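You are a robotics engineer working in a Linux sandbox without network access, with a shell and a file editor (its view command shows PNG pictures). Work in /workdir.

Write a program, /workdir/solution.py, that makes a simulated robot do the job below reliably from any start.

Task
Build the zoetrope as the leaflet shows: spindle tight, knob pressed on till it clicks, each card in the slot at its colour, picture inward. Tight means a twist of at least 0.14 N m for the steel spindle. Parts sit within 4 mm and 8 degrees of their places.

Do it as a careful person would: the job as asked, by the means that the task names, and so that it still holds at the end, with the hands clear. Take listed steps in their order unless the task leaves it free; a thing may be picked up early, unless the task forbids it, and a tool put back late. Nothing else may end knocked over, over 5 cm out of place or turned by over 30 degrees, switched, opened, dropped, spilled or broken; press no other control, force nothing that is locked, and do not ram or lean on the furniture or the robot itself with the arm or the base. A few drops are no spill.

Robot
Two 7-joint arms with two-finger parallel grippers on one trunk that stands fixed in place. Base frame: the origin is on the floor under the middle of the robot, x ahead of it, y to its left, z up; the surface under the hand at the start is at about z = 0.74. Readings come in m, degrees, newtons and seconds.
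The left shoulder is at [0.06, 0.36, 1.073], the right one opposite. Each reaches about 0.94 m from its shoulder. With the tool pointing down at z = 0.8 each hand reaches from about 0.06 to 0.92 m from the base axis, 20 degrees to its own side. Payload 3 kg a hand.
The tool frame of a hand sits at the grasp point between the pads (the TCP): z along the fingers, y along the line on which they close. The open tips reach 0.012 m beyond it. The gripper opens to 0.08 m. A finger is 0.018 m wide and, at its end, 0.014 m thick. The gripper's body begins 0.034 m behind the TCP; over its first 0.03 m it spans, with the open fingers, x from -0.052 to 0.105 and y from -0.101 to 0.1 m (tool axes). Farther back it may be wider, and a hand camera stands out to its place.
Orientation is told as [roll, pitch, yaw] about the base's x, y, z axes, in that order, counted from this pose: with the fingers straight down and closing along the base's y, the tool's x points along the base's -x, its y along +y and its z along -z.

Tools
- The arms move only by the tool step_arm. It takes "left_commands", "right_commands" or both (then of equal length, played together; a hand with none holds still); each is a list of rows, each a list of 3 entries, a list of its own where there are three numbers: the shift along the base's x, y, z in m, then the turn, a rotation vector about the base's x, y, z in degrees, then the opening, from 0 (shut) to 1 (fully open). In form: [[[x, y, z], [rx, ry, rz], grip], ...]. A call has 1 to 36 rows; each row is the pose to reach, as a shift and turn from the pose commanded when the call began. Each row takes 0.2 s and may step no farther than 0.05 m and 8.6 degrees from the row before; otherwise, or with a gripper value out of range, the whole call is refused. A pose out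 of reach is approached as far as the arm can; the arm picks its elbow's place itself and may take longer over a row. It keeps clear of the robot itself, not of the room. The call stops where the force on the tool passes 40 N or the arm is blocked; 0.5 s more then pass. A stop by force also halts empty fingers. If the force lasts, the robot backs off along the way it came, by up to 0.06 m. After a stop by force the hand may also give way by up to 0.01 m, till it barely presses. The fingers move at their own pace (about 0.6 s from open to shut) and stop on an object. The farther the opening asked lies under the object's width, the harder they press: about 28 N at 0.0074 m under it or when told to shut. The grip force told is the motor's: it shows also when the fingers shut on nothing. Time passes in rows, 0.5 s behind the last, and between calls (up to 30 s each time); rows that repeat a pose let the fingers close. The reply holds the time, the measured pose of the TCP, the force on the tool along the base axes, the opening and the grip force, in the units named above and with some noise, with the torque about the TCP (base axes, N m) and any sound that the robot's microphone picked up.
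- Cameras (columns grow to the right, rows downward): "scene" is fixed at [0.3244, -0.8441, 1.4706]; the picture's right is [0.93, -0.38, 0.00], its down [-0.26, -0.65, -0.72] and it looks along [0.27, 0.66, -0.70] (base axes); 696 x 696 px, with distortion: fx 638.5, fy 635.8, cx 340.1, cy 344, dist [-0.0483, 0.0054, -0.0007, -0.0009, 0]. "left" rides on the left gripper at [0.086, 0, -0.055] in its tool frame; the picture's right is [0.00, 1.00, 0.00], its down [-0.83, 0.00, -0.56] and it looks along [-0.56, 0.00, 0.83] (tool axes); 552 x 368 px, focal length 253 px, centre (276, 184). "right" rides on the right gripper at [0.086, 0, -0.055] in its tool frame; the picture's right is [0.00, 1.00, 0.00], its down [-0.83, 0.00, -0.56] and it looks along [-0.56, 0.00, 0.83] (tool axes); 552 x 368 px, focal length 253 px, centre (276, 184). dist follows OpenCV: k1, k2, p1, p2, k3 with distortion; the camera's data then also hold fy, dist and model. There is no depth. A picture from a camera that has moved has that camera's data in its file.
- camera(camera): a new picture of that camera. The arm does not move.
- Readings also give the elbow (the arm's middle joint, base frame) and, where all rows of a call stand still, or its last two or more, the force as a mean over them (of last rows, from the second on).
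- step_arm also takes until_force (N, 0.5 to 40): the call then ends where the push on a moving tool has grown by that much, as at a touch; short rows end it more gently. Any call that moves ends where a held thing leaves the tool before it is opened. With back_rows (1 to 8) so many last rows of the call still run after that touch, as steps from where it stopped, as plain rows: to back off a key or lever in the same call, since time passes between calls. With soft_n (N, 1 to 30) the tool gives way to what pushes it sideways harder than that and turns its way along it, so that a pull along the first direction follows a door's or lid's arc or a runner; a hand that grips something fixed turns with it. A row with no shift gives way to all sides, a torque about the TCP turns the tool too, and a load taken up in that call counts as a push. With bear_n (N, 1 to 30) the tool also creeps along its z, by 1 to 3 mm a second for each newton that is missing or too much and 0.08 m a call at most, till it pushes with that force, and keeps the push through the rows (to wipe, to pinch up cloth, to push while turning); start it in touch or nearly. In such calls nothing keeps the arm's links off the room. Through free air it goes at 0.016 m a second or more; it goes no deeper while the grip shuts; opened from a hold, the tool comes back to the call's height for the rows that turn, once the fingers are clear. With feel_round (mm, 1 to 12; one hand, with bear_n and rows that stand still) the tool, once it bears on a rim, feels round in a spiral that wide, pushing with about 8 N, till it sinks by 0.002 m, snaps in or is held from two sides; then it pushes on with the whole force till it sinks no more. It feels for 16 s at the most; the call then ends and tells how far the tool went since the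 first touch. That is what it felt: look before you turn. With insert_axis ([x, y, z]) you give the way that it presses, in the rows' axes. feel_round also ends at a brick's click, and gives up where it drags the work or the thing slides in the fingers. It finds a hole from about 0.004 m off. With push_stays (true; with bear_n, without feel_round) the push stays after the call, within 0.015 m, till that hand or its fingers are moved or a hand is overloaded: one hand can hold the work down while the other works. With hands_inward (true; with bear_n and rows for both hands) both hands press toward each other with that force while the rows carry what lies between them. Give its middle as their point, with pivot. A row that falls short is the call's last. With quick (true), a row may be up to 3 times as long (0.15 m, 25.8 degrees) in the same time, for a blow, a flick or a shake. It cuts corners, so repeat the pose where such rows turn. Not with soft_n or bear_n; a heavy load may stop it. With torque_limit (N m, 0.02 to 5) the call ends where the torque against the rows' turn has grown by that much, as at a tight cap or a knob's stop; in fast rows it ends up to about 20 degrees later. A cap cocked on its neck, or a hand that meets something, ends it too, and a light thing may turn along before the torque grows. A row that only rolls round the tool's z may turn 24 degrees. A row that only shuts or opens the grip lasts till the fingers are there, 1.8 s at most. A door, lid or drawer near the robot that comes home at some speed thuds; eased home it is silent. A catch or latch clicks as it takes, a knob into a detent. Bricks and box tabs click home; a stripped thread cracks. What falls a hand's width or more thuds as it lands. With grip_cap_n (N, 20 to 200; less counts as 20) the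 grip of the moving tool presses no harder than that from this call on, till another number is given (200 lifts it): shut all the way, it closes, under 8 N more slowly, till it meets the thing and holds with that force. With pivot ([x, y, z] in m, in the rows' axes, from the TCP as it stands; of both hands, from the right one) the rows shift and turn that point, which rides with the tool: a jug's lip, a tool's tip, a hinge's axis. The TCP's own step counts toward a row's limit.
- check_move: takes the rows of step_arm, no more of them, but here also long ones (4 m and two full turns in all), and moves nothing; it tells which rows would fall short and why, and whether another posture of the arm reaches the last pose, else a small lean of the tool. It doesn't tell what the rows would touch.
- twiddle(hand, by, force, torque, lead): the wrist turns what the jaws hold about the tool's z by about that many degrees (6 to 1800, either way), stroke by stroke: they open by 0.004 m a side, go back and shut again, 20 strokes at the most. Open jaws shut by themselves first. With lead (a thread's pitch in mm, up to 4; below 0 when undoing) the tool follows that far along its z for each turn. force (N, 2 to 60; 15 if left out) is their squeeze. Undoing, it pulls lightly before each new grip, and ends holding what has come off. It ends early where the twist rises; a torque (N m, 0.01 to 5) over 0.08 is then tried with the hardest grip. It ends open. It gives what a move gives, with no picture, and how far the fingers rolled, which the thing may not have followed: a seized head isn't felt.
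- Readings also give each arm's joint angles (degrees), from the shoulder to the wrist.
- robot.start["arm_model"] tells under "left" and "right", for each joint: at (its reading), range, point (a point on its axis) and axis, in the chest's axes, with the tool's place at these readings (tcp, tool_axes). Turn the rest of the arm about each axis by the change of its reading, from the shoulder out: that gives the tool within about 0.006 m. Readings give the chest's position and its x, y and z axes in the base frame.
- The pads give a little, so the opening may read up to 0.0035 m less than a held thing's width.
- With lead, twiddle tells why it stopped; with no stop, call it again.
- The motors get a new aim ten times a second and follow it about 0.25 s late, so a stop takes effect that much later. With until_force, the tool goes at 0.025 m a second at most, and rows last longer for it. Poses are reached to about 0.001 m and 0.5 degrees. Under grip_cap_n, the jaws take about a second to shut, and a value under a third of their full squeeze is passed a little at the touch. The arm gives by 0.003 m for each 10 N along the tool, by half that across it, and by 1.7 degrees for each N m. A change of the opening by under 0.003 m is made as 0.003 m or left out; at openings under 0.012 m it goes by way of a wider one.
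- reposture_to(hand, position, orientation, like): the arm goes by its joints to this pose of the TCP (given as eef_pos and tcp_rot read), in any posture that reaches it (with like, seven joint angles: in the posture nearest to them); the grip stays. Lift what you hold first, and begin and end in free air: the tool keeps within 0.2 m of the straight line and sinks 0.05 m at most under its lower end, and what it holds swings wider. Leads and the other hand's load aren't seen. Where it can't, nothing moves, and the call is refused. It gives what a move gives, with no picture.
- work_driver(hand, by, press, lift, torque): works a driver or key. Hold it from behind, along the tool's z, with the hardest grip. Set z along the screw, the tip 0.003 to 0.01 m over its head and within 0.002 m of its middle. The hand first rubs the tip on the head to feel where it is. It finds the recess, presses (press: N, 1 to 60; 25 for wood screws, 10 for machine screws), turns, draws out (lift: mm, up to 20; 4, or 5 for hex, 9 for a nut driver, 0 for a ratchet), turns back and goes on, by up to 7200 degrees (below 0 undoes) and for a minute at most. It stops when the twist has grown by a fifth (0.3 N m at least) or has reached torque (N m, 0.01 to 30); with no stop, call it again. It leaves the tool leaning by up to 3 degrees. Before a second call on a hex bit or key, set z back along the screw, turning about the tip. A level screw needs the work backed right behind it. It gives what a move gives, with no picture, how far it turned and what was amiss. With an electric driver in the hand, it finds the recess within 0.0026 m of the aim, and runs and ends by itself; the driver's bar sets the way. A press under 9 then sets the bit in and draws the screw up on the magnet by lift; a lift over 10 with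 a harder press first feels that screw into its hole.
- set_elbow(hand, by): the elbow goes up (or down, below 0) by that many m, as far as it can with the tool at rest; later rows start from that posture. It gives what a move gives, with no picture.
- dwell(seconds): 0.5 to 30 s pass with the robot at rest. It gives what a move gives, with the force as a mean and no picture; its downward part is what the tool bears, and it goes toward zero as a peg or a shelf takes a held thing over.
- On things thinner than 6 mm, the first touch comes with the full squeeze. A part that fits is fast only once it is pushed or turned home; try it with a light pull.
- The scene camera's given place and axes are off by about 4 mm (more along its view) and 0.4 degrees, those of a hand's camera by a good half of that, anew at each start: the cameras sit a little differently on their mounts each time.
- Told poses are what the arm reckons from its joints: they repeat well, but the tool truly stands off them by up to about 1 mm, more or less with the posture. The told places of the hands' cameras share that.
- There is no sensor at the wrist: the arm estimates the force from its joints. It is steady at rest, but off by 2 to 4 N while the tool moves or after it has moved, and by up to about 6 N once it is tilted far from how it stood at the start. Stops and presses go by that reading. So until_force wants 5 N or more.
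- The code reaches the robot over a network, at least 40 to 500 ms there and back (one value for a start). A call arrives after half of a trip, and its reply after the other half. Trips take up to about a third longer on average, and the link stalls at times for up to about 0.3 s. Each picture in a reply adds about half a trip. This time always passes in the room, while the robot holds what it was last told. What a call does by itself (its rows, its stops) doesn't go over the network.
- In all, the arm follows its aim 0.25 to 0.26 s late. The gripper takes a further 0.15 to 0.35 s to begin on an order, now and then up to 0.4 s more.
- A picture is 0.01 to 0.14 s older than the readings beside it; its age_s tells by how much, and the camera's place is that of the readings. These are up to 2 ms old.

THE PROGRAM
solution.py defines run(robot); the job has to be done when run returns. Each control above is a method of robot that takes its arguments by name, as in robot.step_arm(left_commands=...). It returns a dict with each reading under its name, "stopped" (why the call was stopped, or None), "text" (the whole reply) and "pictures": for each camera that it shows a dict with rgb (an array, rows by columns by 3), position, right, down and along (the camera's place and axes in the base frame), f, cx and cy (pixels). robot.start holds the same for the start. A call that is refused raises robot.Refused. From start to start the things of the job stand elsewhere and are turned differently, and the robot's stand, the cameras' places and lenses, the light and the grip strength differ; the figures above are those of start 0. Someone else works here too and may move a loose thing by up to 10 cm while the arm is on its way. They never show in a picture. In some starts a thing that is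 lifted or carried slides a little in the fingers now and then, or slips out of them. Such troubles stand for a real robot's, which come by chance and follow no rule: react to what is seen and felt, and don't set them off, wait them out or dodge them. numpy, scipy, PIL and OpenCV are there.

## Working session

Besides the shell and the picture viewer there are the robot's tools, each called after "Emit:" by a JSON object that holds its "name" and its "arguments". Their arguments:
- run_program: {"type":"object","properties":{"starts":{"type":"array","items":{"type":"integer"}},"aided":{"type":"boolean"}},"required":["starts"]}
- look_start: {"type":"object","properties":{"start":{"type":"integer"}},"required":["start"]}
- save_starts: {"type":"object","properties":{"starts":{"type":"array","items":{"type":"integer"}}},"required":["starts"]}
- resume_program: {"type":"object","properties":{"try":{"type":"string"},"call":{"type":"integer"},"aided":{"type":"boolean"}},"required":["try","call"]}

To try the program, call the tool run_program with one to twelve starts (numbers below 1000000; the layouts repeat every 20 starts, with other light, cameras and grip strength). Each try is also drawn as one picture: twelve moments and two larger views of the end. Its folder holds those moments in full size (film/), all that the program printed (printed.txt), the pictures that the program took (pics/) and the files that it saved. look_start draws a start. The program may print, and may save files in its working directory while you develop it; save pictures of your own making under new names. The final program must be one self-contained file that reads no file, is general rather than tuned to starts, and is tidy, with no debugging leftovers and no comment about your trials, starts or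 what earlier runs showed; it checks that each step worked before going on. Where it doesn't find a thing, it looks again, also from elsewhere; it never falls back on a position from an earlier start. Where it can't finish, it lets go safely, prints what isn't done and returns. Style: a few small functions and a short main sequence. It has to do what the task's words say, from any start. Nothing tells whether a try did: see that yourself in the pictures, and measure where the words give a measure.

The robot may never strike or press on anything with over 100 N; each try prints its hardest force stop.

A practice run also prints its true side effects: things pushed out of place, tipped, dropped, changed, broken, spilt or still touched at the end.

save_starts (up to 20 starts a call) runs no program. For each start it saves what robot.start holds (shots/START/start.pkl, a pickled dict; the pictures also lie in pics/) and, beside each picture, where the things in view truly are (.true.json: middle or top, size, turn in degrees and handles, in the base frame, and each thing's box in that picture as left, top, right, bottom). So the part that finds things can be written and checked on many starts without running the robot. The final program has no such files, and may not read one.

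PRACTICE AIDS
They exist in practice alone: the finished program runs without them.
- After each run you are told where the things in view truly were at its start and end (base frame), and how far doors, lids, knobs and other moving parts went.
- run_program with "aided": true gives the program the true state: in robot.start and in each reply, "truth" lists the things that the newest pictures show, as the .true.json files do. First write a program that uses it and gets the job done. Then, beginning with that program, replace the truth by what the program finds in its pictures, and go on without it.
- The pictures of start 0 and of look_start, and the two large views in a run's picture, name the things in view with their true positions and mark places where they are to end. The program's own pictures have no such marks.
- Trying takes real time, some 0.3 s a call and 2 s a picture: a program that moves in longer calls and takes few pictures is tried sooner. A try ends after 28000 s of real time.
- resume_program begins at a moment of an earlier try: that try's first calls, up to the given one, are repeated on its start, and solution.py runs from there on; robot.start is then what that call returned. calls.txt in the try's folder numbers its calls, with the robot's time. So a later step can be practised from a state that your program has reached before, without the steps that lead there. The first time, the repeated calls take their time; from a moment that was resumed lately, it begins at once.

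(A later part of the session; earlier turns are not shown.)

```bash
cd /workdir; cat sol/50_bench.py sol/60_hands.py
```

```text
Grip = namedtuple("Grip", "pos ang gap width")
SURE = {FOOT: 0.45, SPINDLE: 0.33, RING: 0.35, KNOB: 0.35, DISH: 0.45, CARD: 0.35}  # scores that count as seen
HOLD = {FOOT: (0.036, 0.07), SPINDLE: (0.037, 0.026), RING: (0.0085, 0.036), KNOB: (0.009, 0.036),
        DISH: (0.022, 0.05), CARD: (-0.006, 0.022)}  # the TCP's height over an upright part's origin; the opening


class Bench:
    """The robot and what it knows of the table."""

    def __init__(self, robot):
        self.robot, self.left, self.right = robot, Arm(robot, "left"), Arm(robot, "right")
        self.arms = (self.left, self.right)
        self.foot = self.dish = self.wood = None
        self.guesses, self.cards, self.built = {}, {}, []

    def other(self, arm):
        return self.left if arm is self.right else self.right

    def arm_for(self, point):
        """The arm on that side of the table, with the other one out of its way."""
        return self.use(self.right if point[1] < 0.13 else self.left)

    def use(self, arm):
        idle = self.other(arm)
        if abs(idle.pos[1]) < 0.3 or idle.pos[0] > 0.5:
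            idle.park()
        return arm

    def obstacles(self, *but):
        """Points on everything that stands about, but for some shapes."""
        parts = [self.foot, self.dish, *[finds[0] for finds in self.guesses.values() if finds]]
        parts = [part for part in parts if part.shape not in but] + list(self.cards.values())
        return np.vstack([self.wood] + [part.at(part.shape.hull()) for part in parts])


def sweep(arm, xs, ys, attempt):
    """Pictures from a grid of places over the table, which differ from one attempt to the next."""
    views = []
    for row, y in enumerate(ys):
        for x in xs[::1 - 2 * (row % 2)]:
            arm.go(np.array([x + 0.02 * attempt, y + 0.04 * attempt, 0.99]), [15 * attempt * arm.sign], 0.0)
            views.append(arm.look())
    return views


def survey_parts(bench, attempt=0):
    """Look over the table for the foot and for the parts that are still loose."""
    arm = bench.use(bench.right)
    views = sweep(arm, (0.44, 0.62), (-0.49, -0.27, -0.05), attempt)
    if "dish" in bench.built:
        bench.dish = spot_dish(views, area((0.44, 0.84), (-0.25, 0.25), 0, 0.005), SEATS["dish"])
    else:
        bench.foot = spot_foot(views, area((0.42, 0.88), (-0.3, 0.25), BOARD, 0.005))
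        places = area((0.44, 0.86), (-0.64, 0.1), 0, 0.006)
        bench.dish = ranked(spot_dish(views, places, level) for level in (BOARD, TABLE))[0]
    if not arm.mount.any():
        fit(bench.dish, views, [0.004, 0.004, 0, 0, 0, 3], calibrate=arm)
    bench.wood = spot_wood(views, area((0.38, 0.9), (-0.66, 0.3), BOARD, 0.002))
    places = area((0.39, 0.82), (-0.62, 0.16), 0.76, 0.002)
    bench.guesses = {shape: spot_small(shape, views, places, [bench.foot, bench.dish])
                     for shape in (SPINDLE, RING, KNOB) if shape.name not in bench.built}


def survey_cards(bench, attempt=0):
    """Look over the rack for the cards that are still in it."""
    views = sweep(bench.use(bench.left), (0.46, 0.62), (0.38, 0.18), attempt)
    cards = spot_cards(views, area((0.42, 0.9), (0.03, 0.58), RACK_TOP, 0.042))
    wanted = [colour for colour in COLOURS if colour not in bench.built]
    bench.cards = name_cards([card for card in cards if apart(card.pos, bench.foot.pos) > 0.1], views, wanted)


def survey(bench):
    for attempt in range(3):
        survey_parts(bench, attempt)
        if bench.foot.score > SURE[FOOT] and bench.dish.score > SURE[DISH]:
            break
    else:
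        raise Mishap("the foot or the dish is not to be seen")
    survey_cards(bench)


def inspect(bench, guess):
    """Look at a loose part from two sides. Returns what is found near there, and the pictures."""
    arm, middle = bench.arm_for(guess.pos), np.r_[guess.pos[:2], 0.765]
    arm.gap = 0.08
    yaw = heading(middle - arm.shoulder)
    views = [arm.look_at(middle, [yaw + side, -10], 0.19) for side in (-35, 35)]
    if guess.shape is DISH:
        finds = ranked(spot_dish(views, middle + grid(0.12, 0.005), level) for level in (BOARD, TABLE))
    else:
        finds = spot_small(guess.shape, views, middle + grid(0.12, 0.002), [bench.foot, bench.dish], 3)
    return finds[0] if finds else Part(guess.shape, middle), views


def locate(bench, shape):
    """Find a loose part and measure it from close by; search the table anew if it has gone."""
    for attempt in range(3):
        for guess in [bench.dish] if shape is DISH else bench.guesses[shape][:attempt + 1]:
            for _ in range(2):
                part, views = inspect(bench, guess)
                if part.score > SURE[shape] and apart(part.pos, guess.pos) < 0.025:
                    remember(bench, part)
                    return part, views
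                guess = part if part.score > SURE[shape] else guess
        survey_parts(bench, attempt + 1)
    raise Mishap(f"the {shape.name} is not to be found")


def remember(bench, part):
    if part.shape is FOOT:
        bench.foot = part
    elif part.shape is DISH:
        bench.dish = part
    elif part.shape is not CARD:
        bench.guesses[part.shape] = [part]


def watch_base(bench, view):
    """Measure where the work stands: by its foot, or by its dish once that is on. Returns its axis."""
    on = "dish" in bench.built
    old = bench.dish if on else bench.foot
    base = follow(old, [view])
    if base.score < SURE[base.shape] or on and not dots_agree(base, view):
        places = old.pos * [1, 1, 0] + BOARD * UP + grid(0.13, 0.004)
        base = spot_dish([view], places, SEATS["dish"]) if on else spot_foot([view], places)
    if base.score < SURE[base.shape]:
        raise Mishap(f"the {base.shape.name} is out of sight")
    bench.foot = Part(FOOT, [*base.pos[:2], TABLE])
    remember(bench, base)
    if apart(base.pos, old.pos) > 0.004:
        raise Mishap(f"the {base.shape.name} has moved")
    return base.pos * [1, 1, 0]


def dots_agree(dish, view):
    """Whether the dots show their colours where the dish's turn puts them."""
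    pixels = view.project(dish.at([0.056 * slot_side(k) + 0.0055 * UP for k in range(12)]))
    seen = sample(view.clear, pixels) > 0.99
    misfit = lambda turn: np.median(np.linalg.norm((sample(view.lab, pixels) - np.roll(TONES, turn, 0))[seen, 1:], axis=1))
    return seen.sum() > 3 and min(range(12), key=misfit) == 0


def calibrate(bench, arm):
    """Fit the mount of an arm's camera to pictures of the foot from several sides and heights."""
    bench.use(arm)
    arm.gap, views = 0.08, []
    for shift, height, turn in [(-0.08, 0.9, -70), (0.08, 0.9, -70), (0, 0.83, -70), (0, 0.86, 20),
                                (0, 0.83, 110), (0, 0.92, 110)]:
        yaw = arm.easy_yaw(bench.foot.pos) + turn * arm.sign
        arm.go(bench.foot.pos * [1, 1, 0] + [0, shift * arm.sign, height], [yaw], over=0.83 if views else 0.92)
        views.append(arm.look())
    before = arm.mount
    bench.foot = spot_foot(views[-2:], bench.foot.pos + 0.02 * UP + grid(0.13, 0.005))
    foot = fit(bench.foot, views, [0.01, 0.01, 0, 0, 0, 0], calibrate=arm, reaches=(12, 8, 5, 3, 2, 2))
    singles = [follow(foot, [view]) for view in views]
    if any(single.score < SURE[FOOT] or apart(single.pos, foot.pos) > 0.001 for single in singles):
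        arm.mount = before
        raise Mishap("the pictures of the foot disagree")
    bench.foot = foot


def clearance(cloud, pos, ang, gap):
    """How near the hand comes to the points, at a pose."""
    boxes = [((-0.03, -0.1, -0.12), (0.03, 0.1, -0.034)), ((-0.052, -0.02, -0.073), (-0.03, 0.02, -0.038)),
             ((0.03, -0.015, -0.07), (0.105, 0.015, -0.04)), ((-0.055, -0.055, -0.25), (0.055, 0.055, -0.1)),
             ((-0.009, gap / 2, -0.008), (0.009, gap / 2 + 0.014, 0.012)),
             ((-0.011, gap / 2, -0.034), (0.011, gap / 2 + 0.028, -0.008))]
    local = (cloud[(cloud[:, 2] > pos[2] - 0.012) & (apart(cloud, pos) < 0.22)] - pos) @ frame(*ang)
    local[:, 1] = abs(local[:, 1])
    outside = [np.maximum(np.array(low) - local, local - np.array(high)).max(1) for low, high in boxes]
    return np.min(outside, initial=0.1)


def grips(arm, part):
    """The ways to take a part from where it rests."""
    shape, (rise, gap), easy = part.shape, HOLD[part.shape], arm.easy_yaw(part.pos)
    if shape is CARD:
        return [Grip(part.at(rise * UP), (wrapped(heading(part.rot[:, 0]) + side, easy), 0, 0), gap, shape.width)
                for side in (-90, 90)]
    if standing(part):
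        pos = part.pos + (rise if part.axis[2] > 0 else 0.012) * UP
        if arm.reach(pos) > 0.77:
            return [Grip(pos, (heading(pos - arm.shoulder), -25, 0), gap, shape.width)]
        return [Grip(pos, (yaw * arm.sign, 0, 0), gap, shape.width) for yaw in range(-75, 106, 15)]
    if shape is SPINDLE:
        slope = np.degrees(np.arcsin(part.axis[2]))
        angles = [(wrapped(heading(part.axis) - 90 * side, easy), 0, slope * side) for side in (1, -1)]
        return [Grip(part.pos - 0.0172 * frame(*ang)[:, 2], ang, 0.025, 0.014) for ang in angles]
    level = unit(part.axis * [1, 1, 0])
    return [Grip(part.pos + 0.004 * UP + shift * level, (wrapped(heading(level) + side, easy), -8, 0), gap, shape.width)
            for shift in (0, -0.003, 0.003, -0.006, 0.006) for side in (0, 180)]


def safest_grip(bench, arm, part):
    """Which of the grips keeps the hand clear of things, with its wrist at ease and its slim side ahead."""
    cloud = bench.obstacles(part.shape)
    cloud = cloud[apart(cloud, part.pos) > part.shape.radius + 0.002]

    def merit(grip):
        strain = max(abs(grip.ang[0] - arm.easy_yaw(grip.pos)) - 150, 0) + 0.1 * abs(grip.ang[0])
        return min(clearance(cloud, *grip[:3]), 0.007) - 0.0001 * strain - 0.3 * apart(grip.pos, part.pos)

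    return int(np.argmax([merit(grip) for grip in grips(arm, part)]))


def shut_on(arm, part, width):
    """Close the fingers on a part and make sure that it is between them."""
    arm.jaws(0.0)
    if not width - max(0.0012, 0.15 * width) < arm.width < width + 0.003:
        raise Mishap(f"the fingers missed the {part.shape.name}")
    arm.take(part)
    arm.grip_width = arm.width


def pick(bench, arm, part, views, choice):
    """Take a part with one of its grips, after a last look from right over it, and lift it."""
    grip = grips(arm, part)[choice]
    arm.go(grip.pos + 0.045 * UP, grip.ang, grip.gap)
    view = arm.look()
    now = follow(part, [view], 0.008)
    if now.score < SURE[part.shape] or apart(now.pos, part.pos) > (0.003 if views else 0.009):
        raise Mishap(f"the {part.shape.name} is no longer where it was")
    part = refit(part, views + [view]) if views else now
    grip = grips(arm, part)[choice]
    arm.free(grip.pos + 0.028 * UP, [wrapped(grip.ang[0], arm.ang[0]), *grip.ang[1:]])
    if arm.touch(grip.pos, 7):
        if arm.tcp[2] - grip.pos[2] > 0.003:
            raise Mishap(f"the fingers met something over the {part.shape.name}")
        arm.move(arm.pos + 0.001 * UP)
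    shut_on(arm, part, grip.width)
    arm.plan(arm.pos + 0.02 * UP, step=0.01).free(arm.pos + 0.06 * UP)


def holder(bench):
    """The arm that has a part between its fingers, if any."""
    for arm in bench.arms:
        if arm.held and arm.width < 0.5 * arm.grip_width:
            arm.held = None
    return next((arm for arm in bench.arms if arm.held), None)


def regard(arm, view):
    """Measure how the held part sits in the fingers now, in case it has slid."""
    if arm.width < 0.5 * arm.grip_width:
        raise Mishap(f"the {arm.held.shape.name} has slipped out")
    spread = [0.001, 0.0003, 0.001, 0.3, 2, 0.3 * (arm.held.shape is CARD)]
    part = fit(arm.carried(), [view], spread, arm.axes)
    arm.take(part)


def release(arm, gap, back):
    """Open the fingers and draw the hand back along itself."""
    arm.jaws(gap)
    arm.held = None
    arm.plan(arm.pos - 0.015 * arm.axes[:, 2], step=0.008).free(arm.pos - back * arm.axes[:, 2])


def free_place(bench, arm, ang, gap, near):
    """A place on the table, near a point, where the hand has room at an orientation."""
    cloud = bench.obstacles(arm.held.shape)[::3]
    places = area((0.45, 0.7), (-0.55, 0.2), TABLE + 0.014, 0.025)
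    room = [min(clearance(cloud, place, ang, gap), apart(cloud, place).min() - 0.04, 0.02) for place in places]
    return places[np.argmax(np.array(room) - 0.01 * apart(places, near))]


def lay_flat(bench, arm):
    """Set a ring or knob that was taken on its edge down aslant, so that it settles on its face."""
    ang, shape = (170 * arm.sign, 44, 0), arm.held.shape
    place = free_place(bench, arm, ang, 0.05, arm.shoulder + [0.42, 0.2 * arm.sign, 0])
    arm.go(place + 0.03 * UP, ang)
    arm.touch(place - 0.004 * UP, 5)
    arm.move(arm.pos + 0.001 * UP)
    remember(bench, arm.carried())
    release(arm, 0.045, 0.07)
    arm.free([*arm.pos[:2], 0.92])


def hand_over(bench, giver):
    """Pass a lying spindle or an upturned knob to the other hand, which takes it from its top."""
    taker, shape, sign = bench.other(giver), giver.held.shape, giver.sign
    if shape is SPINDLE:
        giving, taking = (0 if giver.held.axis[1] * sign > 0 else 180 * sign, 0, 0), (-90 * sign, -102, 0)
    else:
        giving, taking = (0, 0, 90 * sign), (90 * sign, 90, 0)
    rise, gap = HOLD[shape]
    giver.go(np.array([0.5, -0.02 * sign, 1.04]), giving, over=1.0)
    view = giver.look()
    regard(giver, view)
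    way = frame(*taking)[:, 2]
    taker.go(giver.carried().at(rise * UP) - 0.09 * way, taking, gap, over=1.0)
    part = giver.carried()
    taker.free(part.at(rise * UP) - 0.04 * way)
    if taker.touch(part.at(rise * UP), 7):
        taker.free(taker.pos - 0.09 * way)
        raise Mishap(f"the other hand bumped into the {shape.name}")
    try:
        shut_on(taker, part, shape.width)
    except Mishap:
        release(taker, gap, 0.09)
        raise
    release(giver, 0.045, 0.06)
    giver.free(giver.pos - [0, 0.1 * sign, 0])
    giver.park()
    taker.free(taker.pos + [0, 0.05 * sign, 0], [0])


def fetch(bench, shape):
    """Get a part into a hand, the right way up. Returns that arm."""
    for _ in range(6):
        arm = holder(bench)
        if arm is None:
            part, views = locate(bench, shape)
            arm = views[0].arm
            pick(bench, arm, part, views, safest_grip(bench, arm, part))
        elif arm.held.axis[2] < -0.8:
            return bench.use(arm)
        elif shape is SPINDLE or arm.held.axis[2] > 0.8:
            hand_over(bench, arm)
        else:
            lay_flat(bench, arm)
    raise Mishap(f"the {shape.name} does not come the right way up")


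def upright(arm, yaw):
    """The tool's orientation at which the held part stands upright."""
    return yaw, np.degrees(np.arctan2(arm.held.axis[0], -arm.held.axis[2])), 0.0


def carry(arm, goal, yaw, over=0.92):
    """Bring the held part's origin to a point, upright."""
    ang = upright(arm, yaw)
    arm.go(goal - frame(*ang) @ arm.held.pos, ang, over=over)


def lower(arm, goal, yaw, entry, slack):
    """Lower the held part from just over its entry to the goal, feeling for the hole if it stands on a rim."""
    carry(arm, np.r_[goal[:2], entry + 0.004], yaw)
    arm.free(arm.pos + (goal - arm.carried().pos) * [1, 1, 0])
    above = lambda: arm.carried().pos[2] - goal[2]
    arm.touch(arm.pos - above() * UP)
    if above() > slack:
        arm.move(hold=2, bear_n=8, feel_round=4)
        arm.pos = arm.tcp
        arm.touch(arm.pos - above() * UP)
    if above() > slack:
        raise Mishap(f"the {arm.held.shape.name} does not go in")
```

```bash
cd /workdir; cat sol/70_steps.py sol/90_main.py; cat dev/hook1.py dev/mk3.sh dev/lg.sh dev/off.py
```

```text
def place_foot(bench):
    """Draw the foot nearer if it stands too far for the hands to work all round it."""
    if bench.left.reach(bench.foot.pos) < 0.71 and bench.right.reach(bench.foot.pos) < 0.73:
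        return
    arm = bench.use(bench.right)
    if not holder(bench):
        view = arm.look_at(bench.foot.pos + 0.02 * UP, [heading(bench.foot.pos - arm.shoulder), 10], 0.26)
        bench.foot = spot_foot([view], bench.foot.pos + 0.02 * UP + grid(0.13, 0.005))
        pick(bench, arm, bench.foot, [], safest_grip(bench, arm, bench.foot))
    cloud, places = bench.obstacles(FOOT)[::3], area((0.5, 0.74), (-0.15, 0.16), TABLE, 0.01)
    room = [min(np.min(apart(cloud, place) - 0.065 - (cloud[:, 2] > 0.8) * 0.05), 0.04)
            - max(bench.left.reach(place) - 0.68, bench.right.reach(place) - 0.7, 0)
            - 0.05 * apart(place, bench.foot.pos) for place in places]
    goal = places[np.argmax(room)]
    carry(arm, goal + 0.015 * UP, arm.ang[0], over=0.83)
    arm.touch(arm.pos - 0.02 * UP, 8)
    bench.foot = Part(FOOT, [*arm.carried().pos[:2], TABLE])
    release(arm, 0.07, 0.07)


def over_base(bench, arm, height, yaw):
    """Carry the held part over the spindle's place, and measure both there. Returns that place."""
    carry(arm, bench.foot.pos * [1, 1, 0] + height * UP, yaw)
    view = arm.look()
    regard(arm, view)
    return watch_base(bench, view)


def stroke(arm, middle):
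    """Turn the gripped spindle clockwise through the wrist's range, bearing down on it."""
    arm.move(ang=(middle - 155, *arm.ang[1:]), turn=8.3 if abs(arm.ang[1]) > 0.01 else 23, bear_n=12)


def start_spindle(bench):
    """Set the spindle's stub in the foot and give it a first turn, so that the thread catches."""
    arm = fetch(bench, SPINDLE)
    middle, caught = arm.easy_yaw(bench.foot.pos), SEATS["spindle"] + THREAD
    axis = over_base(bench, arm, 0.83, middle + 155)
    lower(arm, axis + (caught - 0.003) * UP, middle + 155, caught + 0.0015, 0.006)
    stroke(arm, middle)
    if arm.carried().pos[2] > caught:
        arm.move(ang=(middle + 155, *arm.ang[1:]))
        raise Mishap("the spindle's thread does not catch")
    arm.jaws(0.026)
    arm.held, bench.screwing = None, arm
    bench.guesses.pop(SPINDLE)


def screw_spindle(bench):
    """Screw the spindle down by its shaft, stroke by stroke, till its collar lies on the foot."""
    arm, height = bench.screwing, SEATS["spindle"] + THREAD
    middle, (rise, gap) = arm.easy_yaw(bench.foot.pos), HOLD[SPINDLE]
    for _ in range(14):
        arm.go(bench.foot.pos * [1, 1, 0] + (height + rise) * UP, [arm.ang[0]], gap)
        arm.free(ang=[middle + 155], turn=23)
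        view = arm.look()
        axis = watch_base(bench, view)
        spindle = scan(Part(SPINDLE, axis + SEATS["spindle"] * UP), [view], np.arange(-0.001, 0.01, 0.0003)[:, None] * UP)
        height = fit(spindle, [view], [0, 0, 0.001, 0, 0, 0], reaches=(3, 2)).pos[2]
        arm.free(axis + (height + rise) * UP)
        shut_on(arm, spindle, SPINDLE.width)
        stroke(arm, middle)
        arm.jaws(gap)
        arm.held = None
        if height - SEATS["spindle"] < 0.65 * PITCH:
            return arm.free([*arm.pos[:2], 0.92])
    raise Mishap("the spindle does not screw down")


def tighten_spindle(bench):
    """Turn the spindle by its collar, with a light grip that slips once it is tight, till that is felt twice."""
    arm = bench.use(bench.right)
    arm.go(bench.foot.pos * [1, 1, 0] + 0.9 * UP, [arm.easy_yaw(bench.foot.pos) + 100], 0.048)
    collar, cloud = watch_base(bench, arm.look()) + 0.7915 * UP, bench.obstacles(FOOT, SPINDLE)
    room = lambda yaw: min(0.01, *[clearance(cloud, collar, (yaw - turn, 55), 0.048) for turn in (0, 20, 45)])
    yaw = max(arm.easy_yaw(collar) + np.arange(135, 60, -15), key=room)
    back = collar - 0.05 * frame(yaw, 55)[:, 2]
    arm.go(back, (yaw, 55), over=0.9)
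    felt = 0
    for _ in range(12):
        arm.free(collar, (yaw, 55), step=0.012)
        arm.jaws(0.0, grip_cap_n=22)
        if not 0.024 < arm.width < 0.031:
            break
        arm.plan(collar - 0.005 * UP, step=0.002).move(ang=(yaw - 45, 55), turn=4, hold=2)
        loaded = arm.torque[2]
        arm.move(gap=0.048, hold=2)
        felt = felt + 1 if abs(loaded - arm.torque[2]) > 0.16 else 0
        if felt == 2:
            break
    arm.jaws(0.048, grip_cap_n=200)
    arm.plan(arm.pos - 0.05 * arm.axes[:, 2], step=0.015).free([*arm.pos[:2] - 0.05 * arm.axes[:2, 2], 0.92])
    if felt < 2:
        raise Mishap("the spindle does not feel tight")


def seated(bench, arm, shape):
    """Check by a picture that a ring or knob sits in its place."""
    view = arm.look()
    part = follow(Part(shape, watch_base(bench, view) + SEATS[shape.name] * UP), [view], 0.001)
    if part.score < SURE[shape] or apart(part.pos, bench.foot.pos) > 0.0025:
        raise Mishap(f"the {shape.name} does not sit in its place")
    bench.guesses.pop(shape)


def fit_ring(bench):
    """Thread the ring on the spindle and let it go just over the collar."""
    arm = fetch(bench, RING)
    yaw = heading(bench.foot.pos - arm.shoulder)
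    axis = over_base(bench, arm, 0.87, yaw)
    lower(arm, axis + (SPINDLE_TIP - 0.031 - arm.held.pos[2]) * UP, yaw, SPINDLE_TIP + 0.005, 0.01)
    release(arm, 0.04, 0.07)
    seated(bench, arm, RING)


def fit_dish(bench):
    """Thread the dish on the spindle; it hides the foot from its own hand, so the other one watches that."""
    arm = fetch(bench, DISH)
    yaw, watcher = heading(bench.foot.pos - arm.shoulder), bench.other(arm)
    carry(arm, bench.foot.pos * [1, 1, 0] + 0.88 * UP, yaw)
    regard(arm, arm.look())
    view = watcher.look_at(bench.foot.pos + 0.02 * UP, [-80 * arm.sign, 25], 0.33)
    known = bench.foot
    if apart(watch_base(bench, view), known.pos) < 0.002:
        bench.foot = known
    lower(arm, bench.foot.pos * [1, 1, 0] + (SEATS["dish"] - 0.002) * UP, yaw, SPINDLE_TIP, 0.006)
    release(arm, 0.05, 0.09)
    dish = spot_dish([arm.look()], bench.foot.pos + grid(0.02, 0.004), SEATS["dish"])
    if dish.score < SURE[DISH] or apart(dish.pos, bench.foot.pos) > 0.003:
        raise Mishap("the dish does not sit in its place")
    bench.dish = dish


def fit_knob(bench):
    """Set the knob on the spindle's tip and press it till it clicks."""
    arm = fetch(bench, KNOB)
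    yaw = heading(bench.foot.pos - arm.shoulder)
    axis = over_base(bench, arm, 0.885, yaw)
    lower(arm, axis + (SEATS["knob"] - 0.001) * UP, yaw, SPINDLE_TIP + 0.009, 0.006)
    for depth in (0.008, 0.002, 0.002):
        arm.move(arm.pos - depth * UP, step=0.001, hold=1)
        if "snap" in arm.reply["text"]:
            break
    else:
        raise Mishap("the knob does not click")
    arm.move(arm.tcp, step=0.004)
    release(arm, 0.04, 0.06)
    seated(bench, arm, KNOB)


def slot_of(dish, colour):
    """The card of a colour as it is to stand, its picture inward."""
    side = dish.rot @ slot_side(list(COLOURS).index(colour))
    return Part(CARD, np.r_[(dish.pos + SLOT_RING * side)[:2], SEATS["card"]], turned(heading(side)))


def fetch_card(bench, arm, colour):
    """Take a card from the rack, from the side that leaves the wrist most at ease there and at its slot."""
    for attempt in range(3):
        if colour in bench.cards:
            card, slot = bench.cards.pop(colour), slot_of(bench.dish, colour)
            turn = heading(slot.rot[:, 0]) - heading(card.rot[:, 0])
            strains = [max(abs(grip.ang[0] - arm.easy_yaw(card.pos)),
                           abs(wrapped(grip.ang[0] + turn - arm.easy_yaw(slot.pos)))) for grip in grips(arm, card)]
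            return pick(bench, arm, card, [], int(np.argmin(strains)))
        survey_cards(bench, attempt)
    raise Mishap(f"the {colour} card is not to be found")


def fit_card(bench, colour):
    """Stand a card in the slot at its colour."""
    arm = bench.use(bench.left)
    if not holder(bench):
        fetch_card(bench, arm, colour)
    yaw_at = lambda slot: wrapped(heading(slot.rot[:, 0]) - 90 * np.sign(arm.held.rot[1, 0]), arm.easy_yaw(slot.pos))
    slot = slot_of(bench.dish, colour)
    carry(arm, slot.pos + 0.035 * UP, yaw_at(slot), over=0.98)
    view = arm.look()
    regard(arm, view)
    watch_base(bench, view)
    slot = slot_of(bench.dish, colour)
    lower(arm, slot.pos - 0.002 * UP, yaw_at(slot), SEATS["card"] + 0.013, 0.006)
    release(arm, 0.016, 0.05)
    view = arm.look()
    watch_base(bench, view)
    slot = slot_of(bench.dish, colour)
    leans = [Part(CARD, slot.at([0.084 * np.sin(np.radians(lean)), 0, 0]), turned(heading(slot.rot[:, 0]), lean))
             for lean in range(-6, 7)]
    if ranked(scan(card, [view], grid(0.001, 0.001), 1.0) for card in leans)[0].score < SURE[CARD]:
        raise Mishap(f"the {colour} card does not stand in its slot")


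def recover(bench):
    """After a mishap, take the hands up into free air; an empty one opens first."""
    holder(bench)
    for arm in bench.arms:
        if arm.pos[2] < 0.9:
            if not arm.held and arm.gap < 0.015:
                arm.jaws(arm.width + 0.015)
            arm.plan(arm.pos + 0.02 * UP, step=0.01).free([*arm.pos[:2], 0.94])


def attempt(bench, name, step, *args):
    """Do a step, starting it anew after a mishap. Tells whether it is done."""
    for _ in range(5):
        try:
            step(bench, *args)
            bench.built.append(name)
            return True
        except Mishap as mishap:
            print(f"{name}: {mishap}")
            recover(bench)
    return False


def run(robot):
    bench = Bench(robot)
    steps = [("survey", survey), ("foot", place_foot), ("right camera", calibrate, bench.right),
             ("left camera", calibrate, bench.left), ("spindle", start_spindle), ("screwing", screw_spindle),
             ("tightening", tighten_spindle), ("ring", fit_ring), ("dish", fit_dish), ("knob", fit_knob)]
    cards = [(colour, fit_card, colour) for colour in COLOURS]
    if all(attempt(bench, *step) for step in steps):
        for card in cards:
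            attempt(bench, *card)
    for arm in bench.arms:
        arm.park()
    missing = [name for name, *_ in steps + cards if name not in bench.built]
    print("Not done: " + ", ".join(missing) if missing else "The zoetrope is built.")


# ---- dev hook
import os, sys, pickle, time, traceback, copy
np.set_printoptions(precision=4,suppress=True,linewidth=250)
LOG=open('log.txt','a') if os.path.exists('printed.txt') else sys.stdout
def log(*a): print(*a,file=LOG,flush=True)
class Dev: truth=None; n=0; calls=0; t=0; known={}
class Spy:
    def __init__(s,robot): s._r=robot; s.start=robot.start; s.Refused=robot.Refused; Dev.truth=robot.start.get('truth'); Dev.last=robot.start
    def __getattr__(s,name):
        f=getattr(s._r,name)
        def g(**k):
            r=f(**k); Dev.calls+=1
            if r.get('truth'): Dev.truth=r['truth']
            if 'left_eef_pos' in r:
                Dev.last=r; Dev.t=r['t']
                ex=[l[:200] for l in r['text'].split('\n') if not l.startswith(('left','right','chest','t:','stops so','stopped','truth'))]
                if ex and any(ex): log('      text',Dev.calls,ex)
                if r['stopped'] and "row's line" not in r['stopped']: log('      STOP',Dev.calls,r['stopped'][:200])
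            if name=='camera':
                c=k['camera']; d=dict(r['pictures'][c]); a=getattr(Dev.bench,c)
                d.update(read={k:v for k,v in Dev.last.items() if k not in('pictures','text','arm_model','truth')},truth=Dev.truth,cam=c,mount=a.mount,shifts=a.shifts[:12],held=a.held and (a.held.shape.name,a.held.pos,a.held.rot),call=Dev.calls)
                tag=sys._getframe(2).f_code.co_name; tag=sys._getframe(3).f_code.co_name if tag=='look_at' else tag
                pickle.dump(d,open(f'p{Dev.n:03d}_{c}_{tag}.pkl','wb')); Dev.n+=1
            return r
        return g
TO={'foot':-.017,'spindle':-.021,'dish':-.015,'card':.042}
def terr(p):
    if p is None: return 'None'
    s=f'{p.shape.name} {p.pos} ax{p.axis.round(2)} s{p.score:.2f}'
    c=[t for t in Dev.truth or [] if p.shape.name in t['name'].split()[-1:]]
    if c:
        o=p.pos-TO.get(p.shape.name,0)*p.axis; t=min(c,key=lambda t:np.linalg.norm(t['centre']-o)); s+=f" err{((o-t['centre'])*1000).round(1)} tilt{t['tilt']}"
    return s
def wrap(name,after):
    f=globals()[name]
    def g(*a,**k):
        r=f(*a,**k)
        try: log('  ',f'#{Dev.calls} p{Dev.n-1}',name,after(r,*a))
        except Exception: log(traceback.format_exc())
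        return r
    globals()[name]=g
wrap('survey_parts',lambda r,b,*a:'\n      '.join([terr(b.foot),terr(b.dish)]+[terr(g[0])+' '+str([round(float(p.score),2) for p in g[1:]]) for g in b.guesses.values() if g]))
wrap('survey_cards',lambda r,b,*a:' '.join(f'{n}{c.pos[:2].round(2)}{c.score:.2f}' for n,c in b.cards.items()))
wrap('calibrate',lambda r,b,a:f'{terr(b.foot)} {(a.mount[:3]*1000).round(1)} {np.degrees(a.mount[3:]).round(2)}')
wrap('inspect',lambda r,*a:terr(r[0]))
wrap('shut_on',lambda r,a,p,w:f'{terr(p)} w{a.width} ang{a.ang.round()} held{(a.held.pos*1000).round(1)}')
wrap('watch_base',lambda r,b,v:terr(b.dish if 'dish' in b.built else b.foot))
wrap('lower',lambda r,a,g,*x:f'{terr(a.carried())} above{(a.carried().pos[2]-g[2])*1000:.1f} F{a.force}')
wrap('stroke',lambda r,a,m:f'{terr(a.carried())} F{a.force} T{a.torque[2]}')
_regard=regard
def regard(arm,view):
    h=arm.held; e=terr(arm.carried()); _regard(arm,view)
    log('  ',f'#{Dev.calls} p{Dev.n-1} regard',e[e.find('err'):],'->',terr(scan(arm.carried(),[view],grid(0,1),1.0)),'d',((arm.held.pos-h.pos)*1000).round(1),'pitch',round(upright(arm,0)[1],1))
_attempt=attempt
def attempt(bench,name,*a):
    Dev.bench=bench; log(f'== {name} #{Dev.calls} t{Dev.t} real{time.time()-Dev.t0:.0f}'); save_state(bench,name)
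    r=_attempt(bench,name,*a)
    if name==STOP_AFTER: raise SystemExit
    return r
def print(*a,file=None,**k):
    import builtins
    if file is None: builtins.print(*a); log('!!',f'#{Dev.calls}',*a)
    else: builtins.print(*a,file=file,**k)
def save_state(b,name): pass
STOP_AFTER=None
_run=run
def run(robot):
    Dev.t0=time.time()
    try: _run(Spy(robot))
    except SystemExit: pass
    except Exception: log(traceback.format_exc()); raise
    log('end',Dev.t,Dev.calls,time.time()-Dev.t0)
#!/bin/bash
# mk3.sh [extra.py...] : solution = sol/* + hook + extras
cd /workdir; cat sol/*.py dev/hook1.py "$@" > solution.py; python -m py_compile solution.py
#!/bin/bash
R=$(ls -d /workdir/runs/*_start* | tail -1); sed -E 's/ q=\[[^]]*\]//; s/"(right|left) joints allow[^"]*",? ?//' $R/log.txt
# offline helpers: exec the solution parts, load pickles as Views
import sys,glob,pickle,os,time,numpy as np,cv2
os.chdir('/workdir')
for _f in sorted(glob.glob('sol/*.py')): exec(compile(open(_f).read(),_f,'exec'))
np.set_printoptions(precision=4,suppress=True,linewidth=200)
class FArm:
    def __init__(s,side): s.side=side; s.shifts=[]; s.mount=np.zeros(6)
ARMS={}
def load(f):
    d=pickle.load(open(f,'rb')); h=d['cam']; key=(os.path.dirname(f).split('_')[-1],h)
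    a=ARMS.setdefault(key,FArm(h)); r=d['read']
    a.tcp=np.array(r[h+'_eef_pos']); a.axes=frame(*r[h+'_tcp_rot'][::-1]); a.width=r[h+'_width']
    if 'mount' in d: a.mount=d['mount']; a.shifts=list(d['shifts'])
    v=View(a,d); v.d=d; v.name=os.path.basename(f)[:-4]; v.rgb=d['rgb']; v.tcp,v.tool=a.tcp,a.axes; return v
def loads(pat):
    vs=[load(f) for f in sorted(glob.glob('runs/'+pat+'.pkl'))]
    for v in vs: v.mount=None
    return vs
def truth(vs,n):
    for v in vs[::-1]:
        for t in v.d['truth'] or []:
            if t['name'].endswith(n) or t['name'].startswith(n+' '): return t
def crop(v,P,pts=None,half=.03,size=300,txt=''):
    c=v.project(np.array(P)); h=half*v.focal/np.linalg.norm(np.array(P)-v.eye); s=size/(2*h)
    M=np.array([[s,0,size/2-s*c[0]],[0,s,size/2-s*c[1]]]); im=cv2.warpAffine(np.ascontiguousarray(v.rgb[...,::-1]),M,(size,size),flags=cv2.INTER_CUBIC)
    if pts is not None:
        for q in v.project(pts): cv2.circle(im,tuple(np.int32(np.round((M@[*q,1])*16)).tolist()),16,(0,255,0),-1,cv2.LINE_AA,4)
    cv2.putText(im,txt or v.name,(3,12),0,.4,(0,255,255),1); return im
def sheet(ims,cols,out):
    H=max(i.shape[0] for i in ims);W=max(i.shape[1] for i in ims); S=np.zeros((H*((len(ims)+cols-1)//cols),W*cols,3),np.uint8)
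    for k,i in enumerate(ims): S[k//cols*H:k//cols*H+i.shape[0],k%cols*W:k%cols*W+i.shape[1]]=i if i.ndim==3 else i[...,None]
    cv2.imwrite('v/'+out+'.png',S)
def cal(s,h):
    vs=loads(f'018_start{s}/p*{h}_cal')
    if vs: fit(Part(FOOT,np.r_[truth(vs,'foot')['centre'][:2],.74]),vs,[.01,.01,0,0,0,0],calibrate=vs[0].arm,reaches=(10,6,4,3,2,2))
```

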